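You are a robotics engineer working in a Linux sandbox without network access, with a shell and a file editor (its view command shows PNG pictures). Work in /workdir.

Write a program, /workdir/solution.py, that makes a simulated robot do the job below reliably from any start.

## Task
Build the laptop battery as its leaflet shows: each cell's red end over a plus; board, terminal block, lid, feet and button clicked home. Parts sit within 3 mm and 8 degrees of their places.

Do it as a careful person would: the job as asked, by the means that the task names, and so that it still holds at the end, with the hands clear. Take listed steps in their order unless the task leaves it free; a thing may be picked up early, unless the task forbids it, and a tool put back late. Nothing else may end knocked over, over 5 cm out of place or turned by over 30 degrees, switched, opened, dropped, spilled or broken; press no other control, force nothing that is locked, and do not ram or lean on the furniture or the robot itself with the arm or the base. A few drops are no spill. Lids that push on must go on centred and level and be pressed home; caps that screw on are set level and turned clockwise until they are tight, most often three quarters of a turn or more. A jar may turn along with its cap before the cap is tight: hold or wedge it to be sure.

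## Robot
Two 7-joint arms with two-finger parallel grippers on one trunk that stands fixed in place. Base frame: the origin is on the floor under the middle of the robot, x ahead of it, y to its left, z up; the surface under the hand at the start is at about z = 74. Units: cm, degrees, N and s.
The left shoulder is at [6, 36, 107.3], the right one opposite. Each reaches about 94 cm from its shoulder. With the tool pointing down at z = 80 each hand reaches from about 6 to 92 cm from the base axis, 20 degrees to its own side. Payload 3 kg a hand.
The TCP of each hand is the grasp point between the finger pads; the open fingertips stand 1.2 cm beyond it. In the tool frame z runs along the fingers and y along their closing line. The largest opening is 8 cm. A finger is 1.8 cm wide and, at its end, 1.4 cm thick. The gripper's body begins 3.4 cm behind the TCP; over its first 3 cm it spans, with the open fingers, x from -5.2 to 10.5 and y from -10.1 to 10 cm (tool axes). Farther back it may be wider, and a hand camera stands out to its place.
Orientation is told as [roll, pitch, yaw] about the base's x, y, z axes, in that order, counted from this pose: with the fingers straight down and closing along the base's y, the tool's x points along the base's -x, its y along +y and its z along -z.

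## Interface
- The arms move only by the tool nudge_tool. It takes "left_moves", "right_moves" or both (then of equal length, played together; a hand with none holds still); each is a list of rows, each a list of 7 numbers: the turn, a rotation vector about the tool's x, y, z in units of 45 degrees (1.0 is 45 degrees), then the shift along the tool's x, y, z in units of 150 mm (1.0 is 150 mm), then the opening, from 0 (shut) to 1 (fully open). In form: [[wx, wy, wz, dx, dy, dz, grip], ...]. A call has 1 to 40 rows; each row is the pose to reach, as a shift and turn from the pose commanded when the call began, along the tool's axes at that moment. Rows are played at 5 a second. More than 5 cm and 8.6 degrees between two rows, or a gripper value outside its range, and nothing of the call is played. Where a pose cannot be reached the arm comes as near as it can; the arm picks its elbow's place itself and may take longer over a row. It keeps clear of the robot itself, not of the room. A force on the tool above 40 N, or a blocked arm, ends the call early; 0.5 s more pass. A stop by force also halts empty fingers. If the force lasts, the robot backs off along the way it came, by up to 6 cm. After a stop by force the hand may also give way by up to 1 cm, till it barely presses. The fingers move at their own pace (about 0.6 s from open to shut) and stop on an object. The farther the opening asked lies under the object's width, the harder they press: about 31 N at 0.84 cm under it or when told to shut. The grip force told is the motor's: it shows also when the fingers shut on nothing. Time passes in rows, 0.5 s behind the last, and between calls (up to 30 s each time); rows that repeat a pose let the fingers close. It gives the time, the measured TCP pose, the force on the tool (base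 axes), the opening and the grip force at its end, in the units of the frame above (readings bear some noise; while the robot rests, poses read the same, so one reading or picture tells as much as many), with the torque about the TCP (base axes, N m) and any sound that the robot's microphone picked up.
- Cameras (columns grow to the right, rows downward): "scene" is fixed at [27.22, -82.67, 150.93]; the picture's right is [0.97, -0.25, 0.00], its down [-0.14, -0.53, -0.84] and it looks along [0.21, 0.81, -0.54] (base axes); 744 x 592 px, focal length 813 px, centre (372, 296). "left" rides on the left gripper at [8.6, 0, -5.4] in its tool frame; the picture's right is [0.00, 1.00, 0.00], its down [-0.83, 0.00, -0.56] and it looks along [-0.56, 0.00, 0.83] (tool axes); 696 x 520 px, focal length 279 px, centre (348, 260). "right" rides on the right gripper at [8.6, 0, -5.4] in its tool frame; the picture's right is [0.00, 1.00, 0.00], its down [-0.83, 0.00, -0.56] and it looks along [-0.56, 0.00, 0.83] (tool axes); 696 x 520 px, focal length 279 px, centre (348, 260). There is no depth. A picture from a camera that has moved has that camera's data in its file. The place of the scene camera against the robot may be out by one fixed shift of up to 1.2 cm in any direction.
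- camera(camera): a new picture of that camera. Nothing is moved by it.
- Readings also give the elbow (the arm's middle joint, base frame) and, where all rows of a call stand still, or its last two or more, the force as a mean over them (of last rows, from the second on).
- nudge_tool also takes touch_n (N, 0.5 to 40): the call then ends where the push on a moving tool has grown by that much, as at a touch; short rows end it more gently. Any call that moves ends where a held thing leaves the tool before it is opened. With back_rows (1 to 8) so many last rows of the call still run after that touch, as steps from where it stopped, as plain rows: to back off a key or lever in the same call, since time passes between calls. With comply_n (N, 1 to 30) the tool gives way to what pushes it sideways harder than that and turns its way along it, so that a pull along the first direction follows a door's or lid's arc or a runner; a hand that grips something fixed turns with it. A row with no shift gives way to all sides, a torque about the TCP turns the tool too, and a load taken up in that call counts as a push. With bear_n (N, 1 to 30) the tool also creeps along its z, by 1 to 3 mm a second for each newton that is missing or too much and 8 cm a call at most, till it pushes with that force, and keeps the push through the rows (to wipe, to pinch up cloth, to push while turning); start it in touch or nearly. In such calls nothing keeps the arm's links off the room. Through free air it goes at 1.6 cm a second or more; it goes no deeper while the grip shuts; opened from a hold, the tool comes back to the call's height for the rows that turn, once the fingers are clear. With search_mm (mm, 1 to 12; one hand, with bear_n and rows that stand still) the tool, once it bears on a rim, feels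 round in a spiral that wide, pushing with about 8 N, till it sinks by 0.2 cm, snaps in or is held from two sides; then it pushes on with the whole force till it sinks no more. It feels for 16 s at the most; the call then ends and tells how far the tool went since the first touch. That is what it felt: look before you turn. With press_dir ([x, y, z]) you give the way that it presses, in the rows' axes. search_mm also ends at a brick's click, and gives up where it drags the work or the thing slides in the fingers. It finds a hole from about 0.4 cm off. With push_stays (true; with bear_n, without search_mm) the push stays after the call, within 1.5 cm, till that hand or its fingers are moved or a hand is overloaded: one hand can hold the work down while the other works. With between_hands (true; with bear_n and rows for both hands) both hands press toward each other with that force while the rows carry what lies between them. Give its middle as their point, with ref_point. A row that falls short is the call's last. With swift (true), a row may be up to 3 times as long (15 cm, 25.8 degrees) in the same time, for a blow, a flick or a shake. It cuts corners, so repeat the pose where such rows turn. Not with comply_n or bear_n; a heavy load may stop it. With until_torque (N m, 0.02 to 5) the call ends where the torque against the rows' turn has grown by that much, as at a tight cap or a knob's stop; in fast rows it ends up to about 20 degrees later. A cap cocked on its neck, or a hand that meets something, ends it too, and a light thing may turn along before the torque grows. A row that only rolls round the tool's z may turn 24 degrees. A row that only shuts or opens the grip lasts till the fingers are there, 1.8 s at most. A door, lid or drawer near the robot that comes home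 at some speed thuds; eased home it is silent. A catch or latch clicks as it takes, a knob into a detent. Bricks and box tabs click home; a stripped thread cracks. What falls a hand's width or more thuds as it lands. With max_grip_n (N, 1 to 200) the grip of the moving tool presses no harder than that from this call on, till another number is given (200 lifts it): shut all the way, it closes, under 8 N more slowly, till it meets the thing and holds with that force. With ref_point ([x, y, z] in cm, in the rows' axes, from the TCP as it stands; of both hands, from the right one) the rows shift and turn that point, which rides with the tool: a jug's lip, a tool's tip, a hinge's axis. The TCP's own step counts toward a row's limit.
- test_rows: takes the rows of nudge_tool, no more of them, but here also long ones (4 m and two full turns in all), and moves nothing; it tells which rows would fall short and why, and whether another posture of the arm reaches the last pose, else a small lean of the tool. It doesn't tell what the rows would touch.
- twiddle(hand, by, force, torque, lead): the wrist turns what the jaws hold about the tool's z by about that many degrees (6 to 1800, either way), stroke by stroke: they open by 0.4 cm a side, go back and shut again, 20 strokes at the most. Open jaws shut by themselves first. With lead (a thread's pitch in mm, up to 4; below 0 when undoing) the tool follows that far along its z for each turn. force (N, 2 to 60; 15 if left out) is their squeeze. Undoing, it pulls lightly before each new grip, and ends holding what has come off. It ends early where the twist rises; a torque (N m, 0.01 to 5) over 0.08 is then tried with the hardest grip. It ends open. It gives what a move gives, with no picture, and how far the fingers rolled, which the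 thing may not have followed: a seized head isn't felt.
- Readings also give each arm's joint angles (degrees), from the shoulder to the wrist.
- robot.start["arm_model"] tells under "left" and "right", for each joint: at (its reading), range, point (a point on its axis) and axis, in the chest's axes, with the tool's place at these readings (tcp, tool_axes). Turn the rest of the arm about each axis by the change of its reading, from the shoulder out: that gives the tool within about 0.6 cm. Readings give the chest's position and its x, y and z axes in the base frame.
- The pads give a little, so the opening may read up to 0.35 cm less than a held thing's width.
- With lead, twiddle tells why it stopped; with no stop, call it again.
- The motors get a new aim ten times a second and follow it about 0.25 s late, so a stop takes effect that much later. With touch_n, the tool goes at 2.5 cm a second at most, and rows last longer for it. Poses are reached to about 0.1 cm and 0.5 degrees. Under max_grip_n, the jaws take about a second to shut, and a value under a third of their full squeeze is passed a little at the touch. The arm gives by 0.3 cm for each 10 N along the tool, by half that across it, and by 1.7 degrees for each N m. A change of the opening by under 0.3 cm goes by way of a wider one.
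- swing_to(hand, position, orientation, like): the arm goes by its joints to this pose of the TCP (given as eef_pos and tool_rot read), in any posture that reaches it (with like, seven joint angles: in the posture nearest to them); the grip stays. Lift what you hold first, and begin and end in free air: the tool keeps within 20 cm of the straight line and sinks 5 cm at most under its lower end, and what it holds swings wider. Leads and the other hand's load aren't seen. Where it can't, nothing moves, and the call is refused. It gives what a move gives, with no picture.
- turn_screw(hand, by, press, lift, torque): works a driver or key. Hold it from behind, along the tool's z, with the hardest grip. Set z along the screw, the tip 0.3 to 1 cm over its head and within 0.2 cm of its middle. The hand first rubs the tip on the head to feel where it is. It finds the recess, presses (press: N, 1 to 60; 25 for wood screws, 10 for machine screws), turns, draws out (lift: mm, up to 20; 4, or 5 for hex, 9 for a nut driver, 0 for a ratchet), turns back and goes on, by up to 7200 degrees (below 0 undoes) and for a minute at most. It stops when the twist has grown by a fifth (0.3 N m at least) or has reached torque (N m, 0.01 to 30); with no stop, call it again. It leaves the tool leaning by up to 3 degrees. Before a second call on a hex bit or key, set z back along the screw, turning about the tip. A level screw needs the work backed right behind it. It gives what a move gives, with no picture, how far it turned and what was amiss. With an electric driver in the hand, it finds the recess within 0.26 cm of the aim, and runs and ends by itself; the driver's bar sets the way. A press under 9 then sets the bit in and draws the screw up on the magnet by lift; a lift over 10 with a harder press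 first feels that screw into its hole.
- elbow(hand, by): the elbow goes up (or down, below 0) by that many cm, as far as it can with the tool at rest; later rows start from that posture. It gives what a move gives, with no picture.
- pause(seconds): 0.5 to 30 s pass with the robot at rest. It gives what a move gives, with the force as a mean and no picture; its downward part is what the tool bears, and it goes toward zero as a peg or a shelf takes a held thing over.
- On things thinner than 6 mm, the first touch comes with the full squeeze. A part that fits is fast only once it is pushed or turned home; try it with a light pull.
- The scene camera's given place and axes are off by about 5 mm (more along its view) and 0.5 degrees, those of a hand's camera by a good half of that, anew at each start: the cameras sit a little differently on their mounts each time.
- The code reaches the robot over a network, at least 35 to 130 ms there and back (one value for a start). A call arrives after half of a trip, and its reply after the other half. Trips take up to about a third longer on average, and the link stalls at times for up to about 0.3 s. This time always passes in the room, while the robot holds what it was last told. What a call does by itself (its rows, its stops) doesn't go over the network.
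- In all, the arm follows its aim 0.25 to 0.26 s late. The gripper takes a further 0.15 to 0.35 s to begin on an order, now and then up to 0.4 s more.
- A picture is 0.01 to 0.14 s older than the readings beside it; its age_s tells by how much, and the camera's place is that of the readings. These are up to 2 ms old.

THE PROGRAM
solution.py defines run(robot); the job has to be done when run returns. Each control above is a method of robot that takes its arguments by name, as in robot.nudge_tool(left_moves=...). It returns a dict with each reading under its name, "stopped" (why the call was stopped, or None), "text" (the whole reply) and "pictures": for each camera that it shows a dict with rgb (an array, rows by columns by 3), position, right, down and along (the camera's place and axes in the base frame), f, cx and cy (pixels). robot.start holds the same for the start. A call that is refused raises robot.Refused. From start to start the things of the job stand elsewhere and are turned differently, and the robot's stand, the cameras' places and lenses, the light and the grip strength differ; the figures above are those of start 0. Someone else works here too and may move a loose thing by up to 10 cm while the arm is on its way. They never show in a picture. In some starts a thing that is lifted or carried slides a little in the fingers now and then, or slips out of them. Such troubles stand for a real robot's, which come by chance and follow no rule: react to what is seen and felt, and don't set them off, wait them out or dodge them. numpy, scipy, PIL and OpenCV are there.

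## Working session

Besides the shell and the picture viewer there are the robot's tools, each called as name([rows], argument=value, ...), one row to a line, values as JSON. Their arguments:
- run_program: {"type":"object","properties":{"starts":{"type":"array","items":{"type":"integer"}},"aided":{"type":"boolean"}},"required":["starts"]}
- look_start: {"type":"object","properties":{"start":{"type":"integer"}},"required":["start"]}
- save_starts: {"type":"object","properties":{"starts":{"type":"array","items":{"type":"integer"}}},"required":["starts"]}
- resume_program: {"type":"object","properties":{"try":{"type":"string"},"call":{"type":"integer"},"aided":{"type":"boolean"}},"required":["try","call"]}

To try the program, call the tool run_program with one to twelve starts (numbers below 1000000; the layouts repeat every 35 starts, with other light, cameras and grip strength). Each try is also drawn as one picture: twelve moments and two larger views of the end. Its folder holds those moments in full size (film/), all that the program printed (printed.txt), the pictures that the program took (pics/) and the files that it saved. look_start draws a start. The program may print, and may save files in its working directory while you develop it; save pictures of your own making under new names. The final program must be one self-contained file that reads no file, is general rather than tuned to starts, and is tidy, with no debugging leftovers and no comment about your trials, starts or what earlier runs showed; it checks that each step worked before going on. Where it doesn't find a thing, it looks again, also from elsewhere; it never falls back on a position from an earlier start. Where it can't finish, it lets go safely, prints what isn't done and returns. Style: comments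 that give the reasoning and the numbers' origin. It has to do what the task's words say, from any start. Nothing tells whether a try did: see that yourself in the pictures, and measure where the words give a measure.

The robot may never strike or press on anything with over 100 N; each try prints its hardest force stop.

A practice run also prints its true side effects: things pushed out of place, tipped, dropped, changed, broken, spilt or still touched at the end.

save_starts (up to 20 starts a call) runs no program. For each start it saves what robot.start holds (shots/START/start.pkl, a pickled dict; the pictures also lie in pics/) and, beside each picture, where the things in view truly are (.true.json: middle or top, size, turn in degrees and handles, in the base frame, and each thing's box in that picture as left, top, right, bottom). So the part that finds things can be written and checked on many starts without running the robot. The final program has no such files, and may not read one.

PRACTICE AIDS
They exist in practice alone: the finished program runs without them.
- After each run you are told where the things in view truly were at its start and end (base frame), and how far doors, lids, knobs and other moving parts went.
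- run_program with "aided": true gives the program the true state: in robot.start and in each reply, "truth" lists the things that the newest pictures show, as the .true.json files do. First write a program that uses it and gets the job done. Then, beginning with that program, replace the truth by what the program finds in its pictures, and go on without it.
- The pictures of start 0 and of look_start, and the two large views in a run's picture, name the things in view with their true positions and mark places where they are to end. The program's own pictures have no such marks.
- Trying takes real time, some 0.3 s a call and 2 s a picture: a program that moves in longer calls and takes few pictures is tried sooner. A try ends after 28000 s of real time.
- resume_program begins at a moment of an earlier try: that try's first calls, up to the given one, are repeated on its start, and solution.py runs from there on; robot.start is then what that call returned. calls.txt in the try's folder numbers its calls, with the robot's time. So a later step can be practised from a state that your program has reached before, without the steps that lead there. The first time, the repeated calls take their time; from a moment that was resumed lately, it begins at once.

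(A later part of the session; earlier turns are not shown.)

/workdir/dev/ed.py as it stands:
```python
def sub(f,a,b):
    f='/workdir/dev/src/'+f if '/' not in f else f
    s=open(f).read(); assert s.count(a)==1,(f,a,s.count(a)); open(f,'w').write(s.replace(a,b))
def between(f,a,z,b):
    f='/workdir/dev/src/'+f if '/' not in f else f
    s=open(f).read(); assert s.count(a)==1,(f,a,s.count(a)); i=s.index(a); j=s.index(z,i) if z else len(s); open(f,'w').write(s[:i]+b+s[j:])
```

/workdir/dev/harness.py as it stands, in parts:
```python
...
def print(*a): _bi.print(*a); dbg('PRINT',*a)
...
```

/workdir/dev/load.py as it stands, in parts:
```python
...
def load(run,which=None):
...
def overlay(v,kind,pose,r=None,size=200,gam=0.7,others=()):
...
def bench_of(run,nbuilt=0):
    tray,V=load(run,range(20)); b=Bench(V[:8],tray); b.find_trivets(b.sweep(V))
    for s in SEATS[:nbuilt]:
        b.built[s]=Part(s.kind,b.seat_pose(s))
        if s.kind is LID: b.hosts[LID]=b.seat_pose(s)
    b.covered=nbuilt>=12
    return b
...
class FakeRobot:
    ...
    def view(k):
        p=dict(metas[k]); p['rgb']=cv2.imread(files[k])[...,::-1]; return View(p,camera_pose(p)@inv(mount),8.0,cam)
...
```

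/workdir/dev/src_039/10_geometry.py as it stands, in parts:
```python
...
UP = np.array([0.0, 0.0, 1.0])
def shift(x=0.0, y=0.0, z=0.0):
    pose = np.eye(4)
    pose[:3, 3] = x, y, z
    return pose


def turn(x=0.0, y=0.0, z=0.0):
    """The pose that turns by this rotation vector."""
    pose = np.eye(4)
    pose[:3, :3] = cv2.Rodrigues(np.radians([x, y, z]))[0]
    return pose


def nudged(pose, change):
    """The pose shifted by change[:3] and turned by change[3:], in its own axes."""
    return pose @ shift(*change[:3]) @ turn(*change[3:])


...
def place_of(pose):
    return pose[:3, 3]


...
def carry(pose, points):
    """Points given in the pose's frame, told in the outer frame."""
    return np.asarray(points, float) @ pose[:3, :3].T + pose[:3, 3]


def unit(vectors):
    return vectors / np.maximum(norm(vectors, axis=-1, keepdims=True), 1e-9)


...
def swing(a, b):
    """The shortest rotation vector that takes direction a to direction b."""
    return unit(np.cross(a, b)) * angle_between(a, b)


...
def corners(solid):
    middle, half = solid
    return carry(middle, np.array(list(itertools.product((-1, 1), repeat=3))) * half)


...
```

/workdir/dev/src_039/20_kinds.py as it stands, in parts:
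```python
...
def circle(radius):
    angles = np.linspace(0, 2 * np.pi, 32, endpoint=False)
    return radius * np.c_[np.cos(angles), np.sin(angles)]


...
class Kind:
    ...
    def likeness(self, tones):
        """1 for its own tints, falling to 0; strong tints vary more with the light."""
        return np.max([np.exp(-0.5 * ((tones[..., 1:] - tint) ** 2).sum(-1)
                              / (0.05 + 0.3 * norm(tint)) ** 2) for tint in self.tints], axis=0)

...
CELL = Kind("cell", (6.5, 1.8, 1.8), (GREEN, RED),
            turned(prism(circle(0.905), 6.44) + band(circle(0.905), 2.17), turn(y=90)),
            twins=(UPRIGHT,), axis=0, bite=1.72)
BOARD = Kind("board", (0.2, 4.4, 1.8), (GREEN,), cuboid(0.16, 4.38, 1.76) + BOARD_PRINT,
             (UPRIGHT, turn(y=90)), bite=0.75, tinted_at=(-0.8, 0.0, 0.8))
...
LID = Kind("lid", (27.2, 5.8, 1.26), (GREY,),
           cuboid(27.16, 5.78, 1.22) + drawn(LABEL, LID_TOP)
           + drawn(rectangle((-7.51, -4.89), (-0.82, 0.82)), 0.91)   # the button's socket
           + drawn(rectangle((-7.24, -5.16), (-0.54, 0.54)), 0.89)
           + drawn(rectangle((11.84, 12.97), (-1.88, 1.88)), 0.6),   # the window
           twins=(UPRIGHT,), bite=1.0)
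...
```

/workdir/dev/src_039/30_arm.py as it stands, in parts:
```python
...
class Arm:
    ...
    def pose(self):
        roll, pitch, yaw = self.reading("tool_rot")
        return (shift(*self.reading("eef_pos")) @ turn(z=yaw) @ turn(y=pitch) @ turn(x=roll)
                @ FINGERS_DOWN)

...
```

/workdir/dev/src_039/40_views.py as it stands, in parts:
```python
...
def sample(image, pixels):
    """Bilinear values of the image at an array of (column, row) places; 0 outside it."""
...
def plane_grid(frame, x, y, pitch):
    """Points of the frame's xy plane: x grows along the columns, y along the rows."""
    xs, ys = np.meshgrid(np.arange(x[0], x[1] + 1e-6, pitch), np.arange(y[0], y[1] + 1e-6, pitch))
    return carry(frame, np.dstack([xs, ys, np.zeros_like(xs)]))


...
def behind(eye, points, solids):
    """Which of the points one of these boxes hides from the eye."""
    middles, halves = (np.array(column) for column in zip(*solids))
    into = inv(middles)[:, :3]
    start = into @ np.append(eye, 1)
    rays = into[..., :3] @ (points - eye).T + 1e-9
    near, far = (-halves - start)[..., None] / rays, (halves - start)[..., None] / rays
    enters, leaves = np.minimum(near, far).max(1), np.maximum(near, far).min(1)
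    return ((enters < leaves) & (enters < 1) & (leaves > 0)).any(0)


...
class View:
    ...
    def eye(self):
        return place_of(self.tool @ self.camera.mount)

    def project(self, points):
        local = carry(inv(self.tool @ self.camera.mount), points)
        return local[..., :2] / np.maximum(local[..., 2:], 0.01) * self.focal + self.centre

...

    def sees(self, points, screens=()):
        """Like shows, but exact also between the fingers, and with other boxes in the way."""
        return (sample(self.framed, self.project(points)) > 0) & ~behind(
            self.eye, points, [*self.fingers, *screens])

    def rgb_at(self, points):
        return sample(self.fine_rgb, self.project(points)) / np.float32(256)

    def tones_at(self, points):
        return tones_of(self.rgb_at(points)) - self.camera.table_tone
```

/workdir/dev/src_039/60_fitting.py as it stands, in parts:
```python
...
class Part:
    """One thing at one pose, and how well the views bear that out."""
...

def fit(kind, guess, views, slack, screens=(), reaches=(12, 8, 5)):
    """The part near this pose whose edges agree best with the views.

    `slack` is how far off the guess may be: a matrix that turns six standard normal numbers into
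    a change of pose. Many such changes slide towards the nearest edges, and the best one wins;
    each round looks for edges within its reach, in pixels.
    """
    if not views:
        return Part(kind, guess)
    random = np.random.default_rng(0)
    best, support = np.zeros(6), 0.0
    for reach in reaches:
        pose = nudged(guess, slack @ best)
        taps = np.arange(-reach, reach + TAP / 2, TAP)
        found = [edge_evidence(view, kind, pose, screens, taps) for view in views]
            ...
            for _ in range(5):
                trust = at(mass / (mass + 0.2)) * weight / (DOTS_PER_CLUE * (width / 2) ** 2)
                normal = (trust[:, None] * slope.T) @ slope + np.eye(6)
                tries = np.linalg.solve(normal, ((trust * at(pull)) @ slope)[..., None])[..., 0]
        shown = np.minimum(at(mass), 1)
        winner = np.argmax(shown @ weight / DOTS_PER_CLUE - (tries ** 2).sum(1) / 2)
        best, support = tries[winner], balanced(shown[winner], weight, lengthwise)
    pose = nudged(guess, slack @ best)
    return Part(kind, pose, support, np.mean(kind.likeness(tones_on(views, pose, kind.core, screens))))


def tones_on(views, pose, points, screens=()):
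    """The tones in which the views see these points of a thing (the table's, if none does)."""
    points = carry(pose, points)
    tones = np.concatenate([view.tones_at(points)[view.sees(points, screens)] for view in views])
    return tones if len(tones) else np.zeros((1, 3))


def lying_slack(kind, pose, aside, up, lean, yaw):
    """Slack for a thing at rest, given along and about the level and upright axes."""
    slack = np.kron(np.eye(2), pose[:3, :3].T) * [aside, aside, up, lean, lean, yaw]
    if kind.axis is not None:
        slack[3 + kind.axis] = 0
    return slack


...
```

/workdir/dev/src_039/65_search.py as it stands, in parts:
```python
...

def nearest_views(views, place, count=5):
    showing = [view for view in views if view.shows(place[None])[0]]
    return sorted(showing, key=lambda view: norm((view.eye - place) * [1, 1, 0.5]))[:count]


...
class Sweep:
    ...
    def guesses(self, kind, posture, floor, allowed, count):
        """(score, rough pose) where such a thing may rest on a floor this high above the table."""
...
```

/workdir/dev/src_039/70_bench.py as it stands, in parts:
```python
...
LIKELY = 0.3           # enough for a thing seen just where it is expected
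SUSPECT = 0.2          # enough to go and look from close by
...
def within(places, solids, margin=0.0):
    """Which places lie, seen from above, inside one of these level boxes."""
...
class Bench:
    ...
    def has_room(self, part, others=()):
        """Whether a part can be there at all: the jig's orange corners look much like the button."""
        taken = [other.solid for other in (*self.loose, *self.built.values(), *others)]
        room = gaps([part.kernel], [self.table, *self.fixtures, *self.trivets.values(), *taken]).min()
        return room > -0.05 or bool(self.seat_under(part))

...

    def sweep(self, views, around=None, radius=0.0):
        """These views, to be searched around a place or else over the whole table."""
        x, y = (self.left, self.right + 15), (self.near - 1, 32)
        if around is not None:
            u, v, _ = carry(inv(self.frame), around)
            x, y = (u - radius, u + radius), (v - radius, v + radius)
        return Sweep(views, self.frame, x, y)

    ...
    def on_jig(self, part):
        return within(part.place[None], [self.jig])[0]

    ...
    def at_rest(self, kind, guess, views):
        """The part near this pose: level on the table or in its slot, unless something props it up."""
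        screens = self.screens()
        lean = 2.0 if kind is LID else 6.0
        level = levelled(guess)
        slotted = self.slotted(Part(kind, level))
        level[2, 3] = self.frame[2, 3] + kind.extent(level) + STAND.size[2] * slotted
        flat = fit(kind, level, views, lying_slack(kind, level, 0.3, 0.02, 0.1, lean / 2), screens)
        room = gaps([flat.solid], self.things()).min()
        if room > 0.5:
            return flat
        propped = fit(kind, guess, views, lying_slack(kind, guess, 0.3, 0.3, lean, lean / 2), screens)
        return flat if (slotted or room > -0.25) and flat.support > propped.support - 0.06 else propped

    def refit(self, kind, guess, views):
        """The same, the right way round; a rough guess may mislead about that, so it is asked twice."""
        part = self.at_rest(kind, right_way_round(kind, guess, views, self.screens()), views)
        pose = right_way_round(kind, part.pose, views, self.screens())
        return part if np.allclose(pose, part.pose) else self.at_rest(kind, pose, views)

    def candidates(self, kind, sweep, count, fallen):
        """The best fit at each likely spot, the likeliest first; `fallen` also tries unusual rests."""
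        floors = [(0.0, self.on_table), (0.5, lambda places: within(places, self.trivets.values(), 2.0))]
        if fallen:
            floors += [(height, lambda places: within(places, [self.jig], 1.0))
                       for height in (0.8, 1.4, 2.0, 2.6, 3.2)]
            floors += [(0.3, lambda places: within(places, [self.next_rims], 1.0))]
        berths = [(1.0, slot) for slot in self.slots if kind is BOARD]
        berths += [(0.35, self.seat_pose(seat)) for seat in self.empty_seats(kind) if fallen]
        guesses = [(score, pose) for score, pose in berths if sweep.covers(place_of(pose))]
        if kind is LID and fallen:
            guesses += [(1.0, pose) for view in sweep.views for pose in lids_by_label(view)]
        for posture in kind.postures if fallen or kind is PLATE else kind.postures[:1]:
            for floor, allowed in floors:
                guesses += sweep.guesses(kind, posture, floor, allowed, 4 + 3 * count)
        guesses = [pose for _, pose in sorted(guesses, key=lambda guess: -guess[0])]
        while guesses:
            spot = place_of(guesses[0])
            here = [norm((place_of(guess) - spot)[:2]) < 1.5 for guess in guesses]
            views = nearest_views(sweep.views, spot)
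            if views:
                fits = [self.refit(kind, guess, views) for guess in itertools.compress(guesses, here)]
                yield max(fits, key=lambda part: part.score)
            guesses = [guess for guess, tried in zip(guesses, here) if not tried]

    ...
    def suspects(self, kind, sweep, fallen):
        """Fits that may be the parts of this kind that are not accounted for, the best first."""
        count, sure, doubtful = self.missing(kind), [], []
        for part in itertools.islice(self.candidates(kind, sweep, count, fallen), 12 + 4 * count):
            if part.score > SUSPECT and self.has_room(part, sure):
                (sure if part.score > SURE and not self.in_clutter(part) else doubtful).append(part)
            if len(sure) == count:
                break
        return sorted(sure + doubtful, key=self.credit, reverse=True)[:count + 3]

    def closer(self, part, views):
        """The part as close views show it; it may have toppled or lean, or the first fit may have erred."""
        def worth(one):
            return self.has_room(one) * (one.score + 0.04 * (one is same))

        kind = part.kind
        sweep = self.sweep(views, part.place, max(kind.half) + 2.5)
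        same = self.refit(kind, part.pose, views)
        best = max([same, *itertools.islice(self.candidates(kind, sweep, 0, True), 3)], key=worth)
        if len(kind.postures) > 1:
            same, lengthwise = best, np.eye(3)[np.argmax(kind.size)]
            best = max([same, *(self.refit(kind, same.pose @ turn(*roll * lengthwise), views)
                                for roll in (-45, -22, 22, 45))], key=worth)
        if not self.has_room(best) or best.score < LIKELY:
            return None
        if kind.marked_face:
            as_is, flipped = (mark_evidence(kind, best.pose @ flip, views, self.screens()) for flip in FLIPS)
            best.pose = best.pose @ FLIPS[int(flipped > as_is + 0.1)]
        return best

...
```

View /workdir/out/a.png

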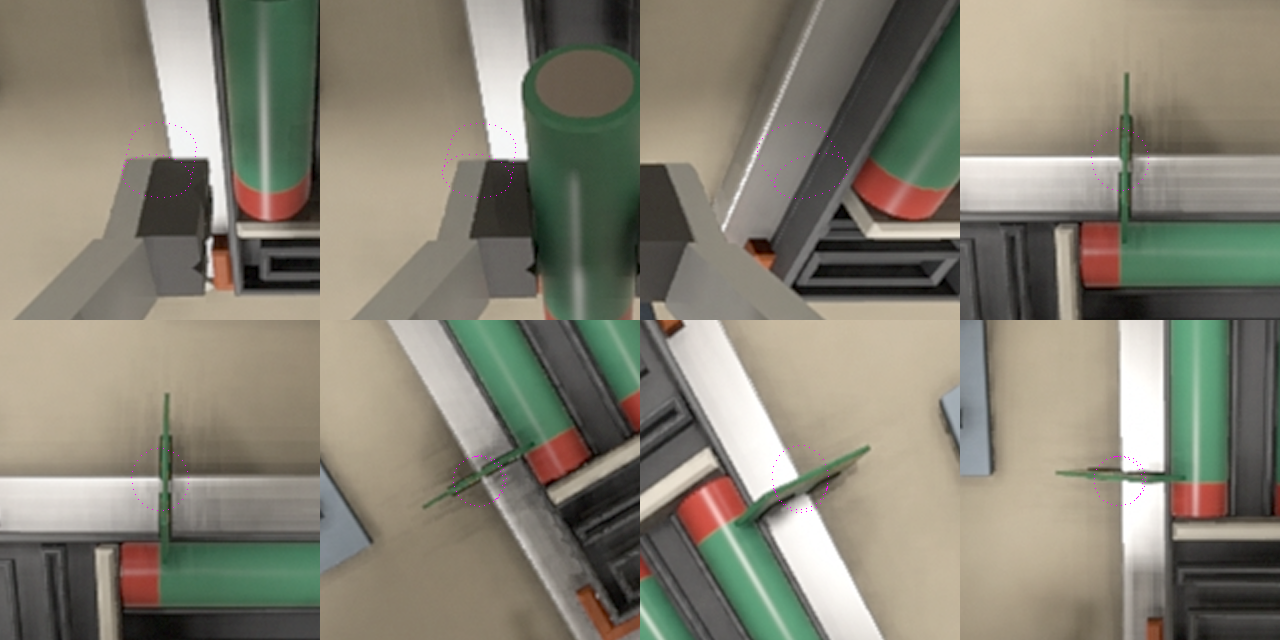

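```bash
cd /workdir && cp -r dev/src dev/src_040 && cat > /tmp/e1.py <<'EOF'
exec(open('dev/ed.py').read())
sub('60_fitting.py','''def fit(kind, guess, views, slack, screens=(), reaches=(12, 8, 5)):''','''def fit(kind, guess, views, slack, screens=(), reaches=(12, 8, 5), doubles=()):''')
sub('60_fitting.py','''    each round looks for edges within its reach, in pixels.
''','''    each round looks for edges within its reach, in pixels. `doubles` are other things of its tint.
''')
sub('60_fitting.py','''    return Part(kind, pose, support, np.mean(kind.likeness(tones_on(views, pose, kind.core, screens))))


def tones_on(views, pose, points, screens=()):
    """The tones in which the views see these points of a thing (the table's, if none does)."""
    points = carry(pose, points)
    tones = np.concatenate([view.tones_at(points)[view.sees(points, screens)] for view in views])
''','''    tones = tones_on(views, pose, kind.core, screens, doubles)
    return Part(kind, pose, support, np.mean(kind.likeness(tones)))


def tones_on(views, pose, points, screens=(), doubles=()):
    """The tones in which the views see these points of a thing (the table's, if none does).
    A point with one of the doubles behind it tells nothing."""
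    def telling(view):
        return view.sees(points, screens) & ~behind(view.eye, 2 * points - view.eye, [*view.fingers, *doubles])

    points = carry(pose, points)
    tones = np.concatenate([view.tones_at(points)[telling(view)] for view in views])
''')
sub('60_fitting.py','''~behind(view.eye, 2 * points - view.eye, [*view.fingers, *doubles])''','''~behind(view.eye, 2 * points - view.eye, doubles)''')
sub('40_views.py','''    middles, halves = (np.array(column) for column in zip(*solids))
''','''    if not solids:
        return np.zeros(len(points), bool)
    middles, halves = (np.array(column) for column in zip(*solids))
''')
sub('70_bench.py','''    def sweep(self, views, around=None, radius=0.0):''','''    def doubles(self, kind):
        """Boxes of what this kind can be taken for: a cell has the board's green and nearly its outline."""
        return [part.solid for part in (*self.loose, *self.built.values()) if (kind, part.kind) == (BOARD, CELL)]

    def sweep(self, views, around=None, radius=0.0):''')
sub('70_bench.py','''        screens = self.screens()
        lean = 2.0 if kind is LID else 6.0
''','''        def fitted(pose, *slack):
            return fit(kind, pose, views, lying_slack(kind, pose, *slack), screens, doubles=self.doubles(kind))

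        screens = self.screens()
        lean = 2.0 if kind is LID else 6.0
''')
sub('70_bench.py','''fit(kind, level, views, lying_slack(kind, level, 0.3, 0.02, 0.1, lean / 2), screens)''','''fitted(level, 0.3, 0.02, 0.1, lean / 2)''')
sub('70_bench.py','''fit(kind, guess, views, lying_slack(kind, guess, 0.3, 0.3, lean, lean / 2), screens)''','''fitted(guess, 0.3, 0.3, lean, lean / 2)''')
EOF
python /tmp/e1.py; cat > /tmp/b1.py <<'EOF'
exec(open('dev/load.py').read())
SC=[('runs/040_start213',range(71,74),range(86,90),(64.4,8.6,76.1)),('runs/039_start50',range(69,72),range(128,132),(58.9,15.4,75.9)),('runs/039_start45',range(219,222),range(334,338),(68.2,10.4,76.2))]
ims=[]
for run,sw,ex,at in SC:
    b=bench_of(run,10); _,V=load(run,sw); _,W=load(run,ex); at=np.array(at)
    t=time.time(); sweep=b.sweep(V,at,15)
    S=b.suspects(BOARD,sweep,True); print(run,round(time.time()-t,1))
    for p in S: print('  sus',p.place-at,p.pose[:3,2],round(p.support,2),round(p.tint,2),round(p.score,2))
    for p in itertools.islice(b.candidates(BOARD,sweep,1,True),16): print('     cand',p.place-at,p.pose[:3,2],round(p.support,2),round(p.tint,2),round(p.score,2),b.has_room(p))
    p=min(S,key=lambda p:norm(p.place-at)) if S else None
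    if p is None or norm(p.place-at)>2.5: p=Part(BOARD,shift(*at)@turn(z=-90))
    t=time.time(); q=b.closer(p,W)
    print('  closer',round(time.time()-t,1),q and (q.place-at,q.pose[:3,2],q.support,q.tint))
    for v in W: ims.append(overlay(v,BOARD,(q or p).pose,size=300))
cv2.imwrite('out/a.png',np.vstack([np.hstack(ims[i:i+4]) for i in range(0,len(ims),4)]))
EOF
OMP_NUM_THREADS=1 python /tmp/b1.py
```

```text
runs/040_start213 2.6
     cand [-8.28 10.08 -0.71] [-0.   -0.15  0.99] 0.45 0.05 0.0 True
     cand [-8.05  6.21 -0.7 ] [-0. -0.  1.] 0.6 0.05 0.0 True
     cand [-8.09  2.14 -1.06] [-0.   -0.1   0.99] 0.58 0.05 0.01 True
     cand [ 1.56  8.11 -0.48] [-0.05 -0.    1.  ] 0.46 0.05 0.0 False
     cand [5.67 8.05 0.84] [-1.    0.03 -0.06] 0.3 0.03 0.0 True
     cand [1.74 2.99 0.61] [0.31 0.03 0.95] 0.44 0.07 0.02 False
     cand [ 4.19 -3.24 -0.21] [-0.06 -0.06  1.  ] 0.42 0.04 0.0 True
     cand [7.11 2.1  1.25] [ 0.03 -0.    1.  ] 0.35 0.1 0.04 True
     cand [1.42 0.29 0.24] [ 0.01 -0.03  1.  ] 0.36 0.36 0.28 False
     cand [4.11 7.17 1.4 ] [-0.02  0.03  1.  ] 0.19 0.04 0.0 True
     cand [ 6.59  9.8  -2.  ] [ 1.   -0.09  0.  ] 0.0 0.0 0.0 False
     cand [ 5.59  5.6  -0.3 ] [ 0.01 -0.03  1.  ] 0.17 0.04 0.0 False
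     cand [ 2.47  3.93 -2.  ] [-0.77  0.63  0.  ] 0.08 0.04 0.0 False
  closer 3.3 None
runs/039_start50 2.6
     cand [-7.19 11.96 -0.32] [ 0.06 -0.15  0.99] 0.34 0.05 0.0 True
     cand [-6.91  8.22 -0.41] [ 0.01 -0.14  0.99] 0.58 0.05 0.01 True
     cand [-6.48  4.23 -0.87] [-0.02 -0.09  1.  ] 0.41 0.06 0.01 True
     cand [-6.24 -0.11 -0.53] [ 0. -0.  1.] 0.39 0.06 0.01 True
     cand [ 4.74 -0.31 -0.08] [-0.02  0.02  1.  ] 0.36 0.04 0.0 True
     cand [7.31 4.74 2.02] [-0.16  0.02  0.99] 0.34 0.11 0.05 True
     cand [3.35 3.84 2.14] [ 1.   -0.01  0.04] 0.25 0.35 0.19 True
     cand [0.97 5.55 2.52] [ 0.15 -0.03  0.99] 0.35 0.04 0.0 True
     cand [ 3.62 10.79 -1.78] [1.   0.02 0.  ] 0.0 0.0 0.0 False
     cand [ 6.83 11.53 -0.35] [-0. -1.  0.] 0.07 0.04 0.0 False
     cand [ 2.18 11.27 -1.78] [-0.05 -1.    0.  ] 0.06 0.04 0.0 False
     cand [6.2  5.66 0.4 ] [ 0.04 -0.01  1.  ] 0.03 0.08 0.0 False
     cand [ 3.06  5.68 -0.33] [-0.05  0.01  1.  ] 0.03 0.12 0.0 False
     cand [ 5.17 10.42 -0.2 ] [-0.02  0.    1.  ] 0.29 0.03 0.0 False
     cand [4.37 8.24 1.65] [-0.   -0.17  0.99] 0.72 0.05 0.0 True
     cand [7.21 4.96 0.6 ] [0.02 0.03 1.  ] 0.22 0.04 0.0 False
  closer 3.2 (array([-0.03, -0.02, -0.15]), array([-0.06,  0.01,  1.  ]), np.float64(0.4006870056568489), np.float64(0.37960686993470394))
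runs/039_start45 3.4
     cand [-10.15  10.76  -0.73] [ 0.07 -0.13  0.99] 0.53 0.06 0.01 True
     cand [-9.58  6.95 -0.8 ] [ 0. -0.  1.] 0.43 0.06 0.01 True
     cand [-9.36  2.86 -1.21] [-0.01 -0.09  1.  ] 0.54 0.06 0.02 True
     cand [ 0.16 -0.44 -0.31] [ 0.2  -0.18  0.96] 0.53 0.74 0.53 False
     cand [-0.32  5.61  1.43] [-0.13  0.02  0.99] 0.28 0.17 0.08 True
     cand [2.33 5.55 1.8 ] [ 0.2  -0.04  0.98] 0.33 0.12 0.06 True
     cand [ 1.94 -0.59 -0.87] [ 0.22 -0.02  0.97] 0.27 0.33 0.19 False
     cand [ 2.61 11.   -2.11] [ 1.   -0.09  0.  ] 0.0 0.0 0.0 False
     cand [-0.   10.39  0.02] [-0.11 -0.04  0.99] 0.5 0.1 0.06 True
     cand [ 0.76 11.22  0.65] [-0.01 -1.   -0.  ] 0.06 0.04 0.0 True
     cand [-1.64 -0.92 -0.08] [ 0.08 -0.01  1.  ] 0.31 0.42 0.29 False
     cand [2.54 4.41 0.86] [-0.04 -0.02  1.  ] 0.18 0.09 0.02 False
     cand [ 0.03  6.59 -0.48] [-0.05 -0.13  0.99] 0.34 0.05 0.0 False
  closer 2.9 (array([ 0.07, -0.03,  0.07]), array([ 0.26, -0.7 ,  0.67]), np.float64(0.5071915721415736), np.float64(0.4439386004457433))
```

```bash
cd /workdir && cat > /tmp/e2.py <<'EOF'
exec(open('dev/ed.py').read())
sub('70_bench.py','''            for floor, allowed in floors:
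                guesses += sweep.guesses(kind, posture, floor, allowed, 4 + 3 * count)
''','''            for floor, over in floors:
                def allowed(places, over=over):
                    return over(places) & ~within(places, self.doubles(kind), 0.4)

                guesses += sweep.guesses(kind, posture, floor, allowed, 4 + 3 * count)
''')
between('70_bench.py','    def closer(self, part, views):','''        if not self.has_room(best) or best.score < LIKELY:''','''    def likeliest(self, same, *others):
        """Of these fits the best that has room; the first one, unless another is clearly better."""
        return max((same, *others), key=lambda part: self.has_room(part) * (part.score + 0.04 * (part is same)))

    def tumbled(self, part, views):
        """The part, which may lean farther than one fit can follow: with an end up, or on a long edge."""
        lengthwise = np.eye(3)[np.argmax(part.kind.size)]
        for across, angles in ((True, (-28, -14, 14, 28)), (False, (-45, -22, 22, 45))):
            axis = unit(np.cross(lengthwise, part.pose[2, :3])) if across else lengthwise
            part = self.likeliest(part, *(self.refit(part.kind, part.pose @ turn(*angle * axis), views)
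                                          for angle in angles))
        return part

    def closer(self, part, views):
        """The part as close views show it; it may have toppled or lean, or the first fit may have erred."""
        kind = part.kind
        sweep = self.sweep(views, part.place, max(kind.half) + 2.5)
        best = self.likeliest(self.refit(kind, part.pose, views),
                              *itertools.islice(self.candidates(kind, sweep, 0, True), 3))
        if len(kind.postures) > 1:
            best = self.tumbled(best, views)
''')
sub('70_bench.py','''            if part.score > SUSPECT and self.has_room(part, sure):
''','''            if kind is BOARD and part.tint > SUSPECT and self.on_jig(part):
                part = self.tumbled(part, nearest_views(sweep.views, part.place))
            if part.score > SUSPECT and self.has_room(part, sure):
''')
EOF
python /tmp/e2.py; OMP_NUM_THREADS=1 python /tmp/b1.py | grep -v "cand.* 0.0[0-9] 0.0[0-9]* "
```

```text
runs/040_start213 2.6
     cand [1.07 0.26 0.02] [0.09 0.02 1.  ] 0.4 0.3 0.25 False
     cand [ 6.91  8.53 -2.  ] [-0.99  0.11  0.  ] 0.0 0.0 0.0 False
  closer 2.8 None
runs/039_start50 2.5
  sus [-0.03  0.04 -0.22] [-0.16 -0.03  0.99] 0.43 0.31 0.28
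     cand [ 4.63 11.59 -1.78] [ 0.11 -0.99  0.  ] 0.0 0.0 0.0 False
     cand [-0.03  0.04 -0.22] [-0.16 -0.03  0.99] 0.43 0.31 0.28 True
     cand [4.22 5.46 1.86] [-0.   -0.05  1.  ] 0.38 0.11 0.06 True
     cand [ 4.82  9.99 -1.78] [ 0.79 -0.62  0.  ] 0.0 0.0 0.0 False
  closer 2.5 (array([-0.  , -0.03,  0.19]), array([-0.52,  0.05,  0.86]), np.float64(0.46822275256202495), np.float64(0.4445615501950662))
runs/039_start45 5.9
  sus [ 0.08 -0.02  0.04] [ 0.26 -0.7   0.67] 0.57 0.45 0.57
  sus [-1.64 -0.95  0.32] [-0.03 -0.05  1.  ] 0.31 0.45 0.31
     cand [ 0.16 -0.44 -0.31] [ 0.2  -0.18  0.96] 0.53 0.74 0.53 False
     cand [ 1.94 -0.59 -0.87] [ 0.22 -0.02  0.97] 0.27 0.33 0.19 False
     cand [ 0.22 11.8  -2.11] [-0. -1.  0.] 0.0 0.0 0.0 False
     cand [-1.64 -0.95  0.32] [-0.03 -0.05  1.  ] 0.31 0.45 0.31 True
  closer 3.9 (array([ 0.06, -0.02,  0.07]), array([ 0.26, -0.7 ,  0.67]), np.float64(0.5157838091681289), np.float64(0.438630155109914))
```

View /workdir/out/a.png

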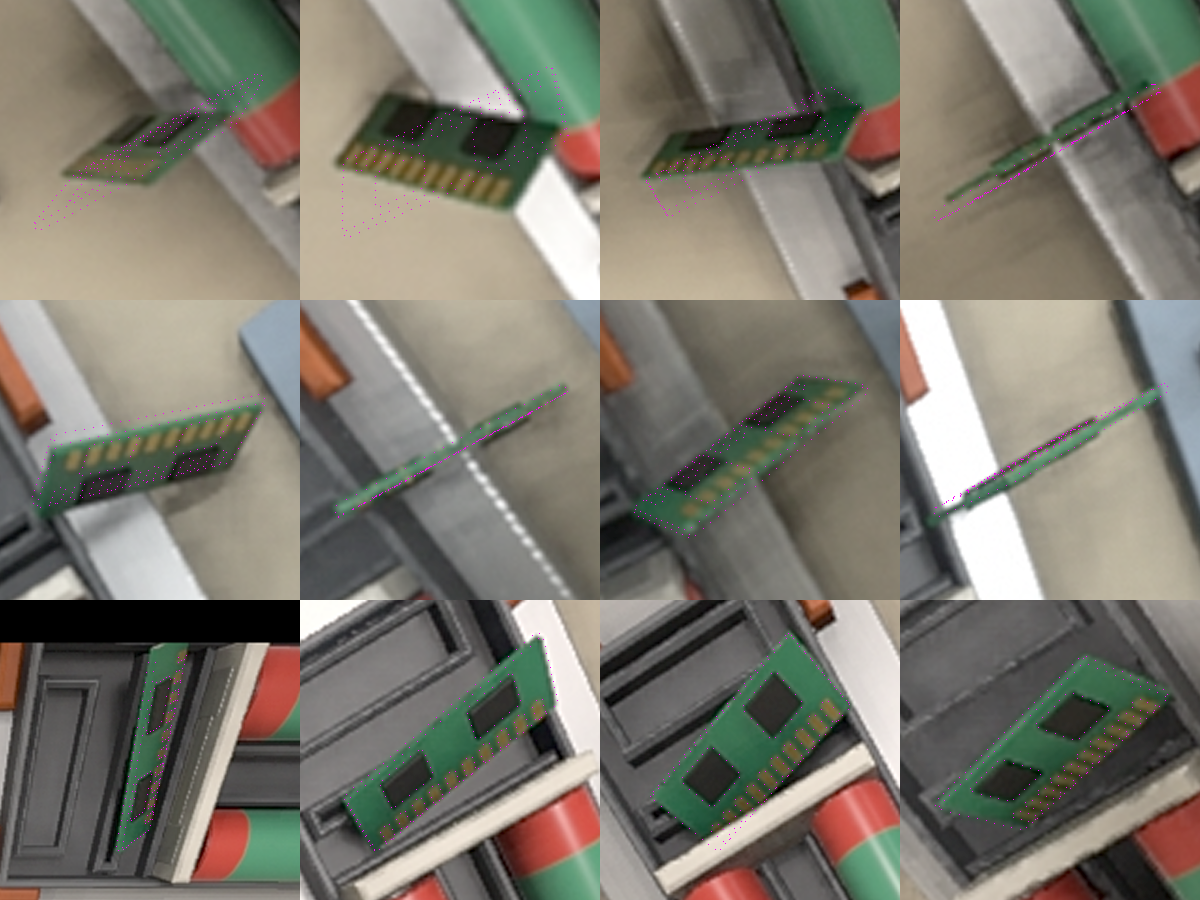

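```bash
cd /workdir && cat > /tmp/e3.py <<'EOF'
exec(open('dev/ed.py').read())
sub('70_bench.py','''            if kind is BOARD and part.tint > SUSPECT and self.on_jig(part):
                part = self.tumbled(part, nearest_views(sweep.views, part.place))
''','')
sub('70_bench.py','''                fits = [self.refit(kind, guess, views) for guess in itertools.compress(guesses, here)]
                yield max(fits, key=lambda part: part.score)
''','''                starts = list(itertools.compress(guesses, here))
                if kind is BOARD and fallen:
                    starts += enclosing(kind, guesses[0], views, self.doubles(kind))
                yield max((self.refit(kind, start, views) for start in starts), key=lambda part: part.score)
''')
between('60_fitting.py','def tones_on(','''    return tones if len''','''def tones_on(views, pose, points, screens=(), doubles=()):
    """The tones in which the views see these points of a thing (the table's, if none does)."""
    points = carry(pose, points)
    tones = np.concatenate([view.tones_at(points)[view.sees(points, screens, doubles)] for view in views])
''')
between('40_views.py','    def sees(','    def rgb_at','''    def sees(self, points, screens=(), doubles=()):
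        """Like shows, but exact also between the fingers, with no screen in the way and no double behind."""
        return ((sample(self.framed, self.project(points)) > 0)
                & ~behind(self.eye, points, [*self.fingers, *screens])
                & ~behind(self.eye, 2 * points - self.eye, doubles))

''')
sub('65_search.py','''def nearest_views(''','''def enclosing(kind, guess, views, doubles):
    """The pose near the guess, however it leans, in which the thing just covers the patch of its tint
    in each view. It comes in a list that is empty unless two views show such a patch."""
    def misses(change):
        ends = corners((nudged(guess, change), kind.half))
        miss = np.concatenate([(view.project(ends) @ compass).max(0) - extent for view, extent in patches])
        return np.minimum(miss, miss / 3)  # a patch may well be cut short, but it cannot stick out

    compass, place, span = circle(1.0)[::2].T, place_of(guess), (-max(kind.size), max(kind.size))
    patches = []
    for view in views:
        points = plane_grid(shift(*place) @ turn(*swing(UP, view.eye - place)), span, span, 0.06).reshape(-1, 3)
        points = points[kind.likeness(view.tones_at(points)) > 0.4]
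        pixels = view.project(points[view.sees(points, doubles=doubles)])
        if len(pixels) > 50:
            patches.append((view, np.percentile(pixels @ compass, 99.7, axis=0)))
    if len(patches) < 2:
        return []
    tries = [least_squares(misses, (0, 0, 0, tilt, roll, 0), x_scale=(1, 1, 1, 30, 30, 30), loss="soft_l1",
                           max_nfev=20) for tilt in (-25, 25) for roll in (-60, 0, 60)]
    return [nudged(guess, min(tries, key=lambda one: one.cost).x)]


def nearest_views(''')
sub('70_bench.py','''        return [part.solid for part in (*self.loose, *self.built.values()) if (kind, part.kind) == (BOARD, CELL)]
''','''        return [(part.pose, CELL.half + 0.1) for part in (*self.loose, *self.built.values())
                if kind is BOARD and part.kind is CELL]
''')
EOF
python /tmp/e3.py; sed -i 's/^    t=time.time(); q=b.closer(p,W)/    E=enclosing(BOARD,p.pose,W,b.doubles(BOARD)); print("  encl",[(place_of(e)-at,e[:3,2]) for e in E])\n&/' /tmp/b1.py; OMP_NUM_THREADS=1 python /tmp/b1.py | grep -v "cand.* 0.0[0-9]* 0.0[0-9]* "
```

```text
runs/040_start213 2.5
  sus [ 0.03  0.18 -0.09] [-0.97 -0.13  0.19] 0.42 0.27 0.23
     cand [-0.03  0.39 -0.92] [-0.96  0.07  0.26] 0.38 0.26 0.2 False
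     cand [ 0.03  0.18 -0.09] [-0.97 -0.13  0.19] 0.42 0.27 0.23 True
     cand [-0.04  0.32 -0.59] [-0.97 -0.05  0.25] 0.35 0.31 0.23 False
     cand [1.07 0.26 0.02] [0.09 0.02 1.  ] 0.4 0.3 0.25 False
  encl [(array([ 0.01, -0.04, -0.33]), array([-0.89,  0.16,  0.43]))]
  closer 3.2 (array([-0.1 ,  0.1 ,  0.02]), array([-0.64,  0.  ,  0.77]), np.float64(0.43199220739183086), np.float64(0.3314140401551243))
runs/039_start50 2.2
  sus [0.02 0.01 0.04] [-0.5  -0.02  0.87] 0.5 0.4 0.45
     cand [ 1.5   0.02 -0.64] [ 1.   -0.06  0.02] 0.42 0.23 0.19 False
     cand [0.02 0.01 0.04] [-0.5  -0.02  0.87] 0.5 0.4 0.45 True
     cand [4.22 5.46 1.86] [-0.   -0.05  1.  ] 0.38 0.13 0.07 True
  encl [(array([ 0.11, -0.02,  0.04]), array([-0.54,  0.09,  0.84]))]
  closer 2.8 (array([-0.01, -0.03,  0.18]), array([-0.51,  0.05,  0.86]), np.float64(0.4702598488644415), np.float64(0.4484275513562632))
runs/039_start45 4.0
  sus [ 0.08 -0.02  0.05] [ 0.26 -0.7   0.67] 0.57 0.45 0.57
  sus [ 0.07 -0.02  0.05] [ 0.26 -0.7   0.67] 0.56 0.45 0.56
  sus [ 0.07 -0.02  0.05] [ 0.26 -0.7   0.67] 0.56 0.45 0.56
     cand [ 0.07 -0.02  0.05] [ 0.26 -0.7   0.67] 0.56 0.45 0.56 True
     cand [ 0.08 -0.02  0.05] [ 0.26 -0.7   0.67] 0.57 0.45 0.57 True
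     cand [ 0.07 -0.02  0.05] [ 0.26 -0.7   0.67] 0.56 0.45 0.56 True
  encl [(array([ 0.11, -0.05, -0.04]), array([ 0.23, -0.66,  0.72]))]
  closer 4.3 (array([ 0.06, -0.02,  0.07]), array([ 0.26, -0.7 ,  0.67]), np.float64(0.5143905111156617), np.float64(0.4389205691993441))
```

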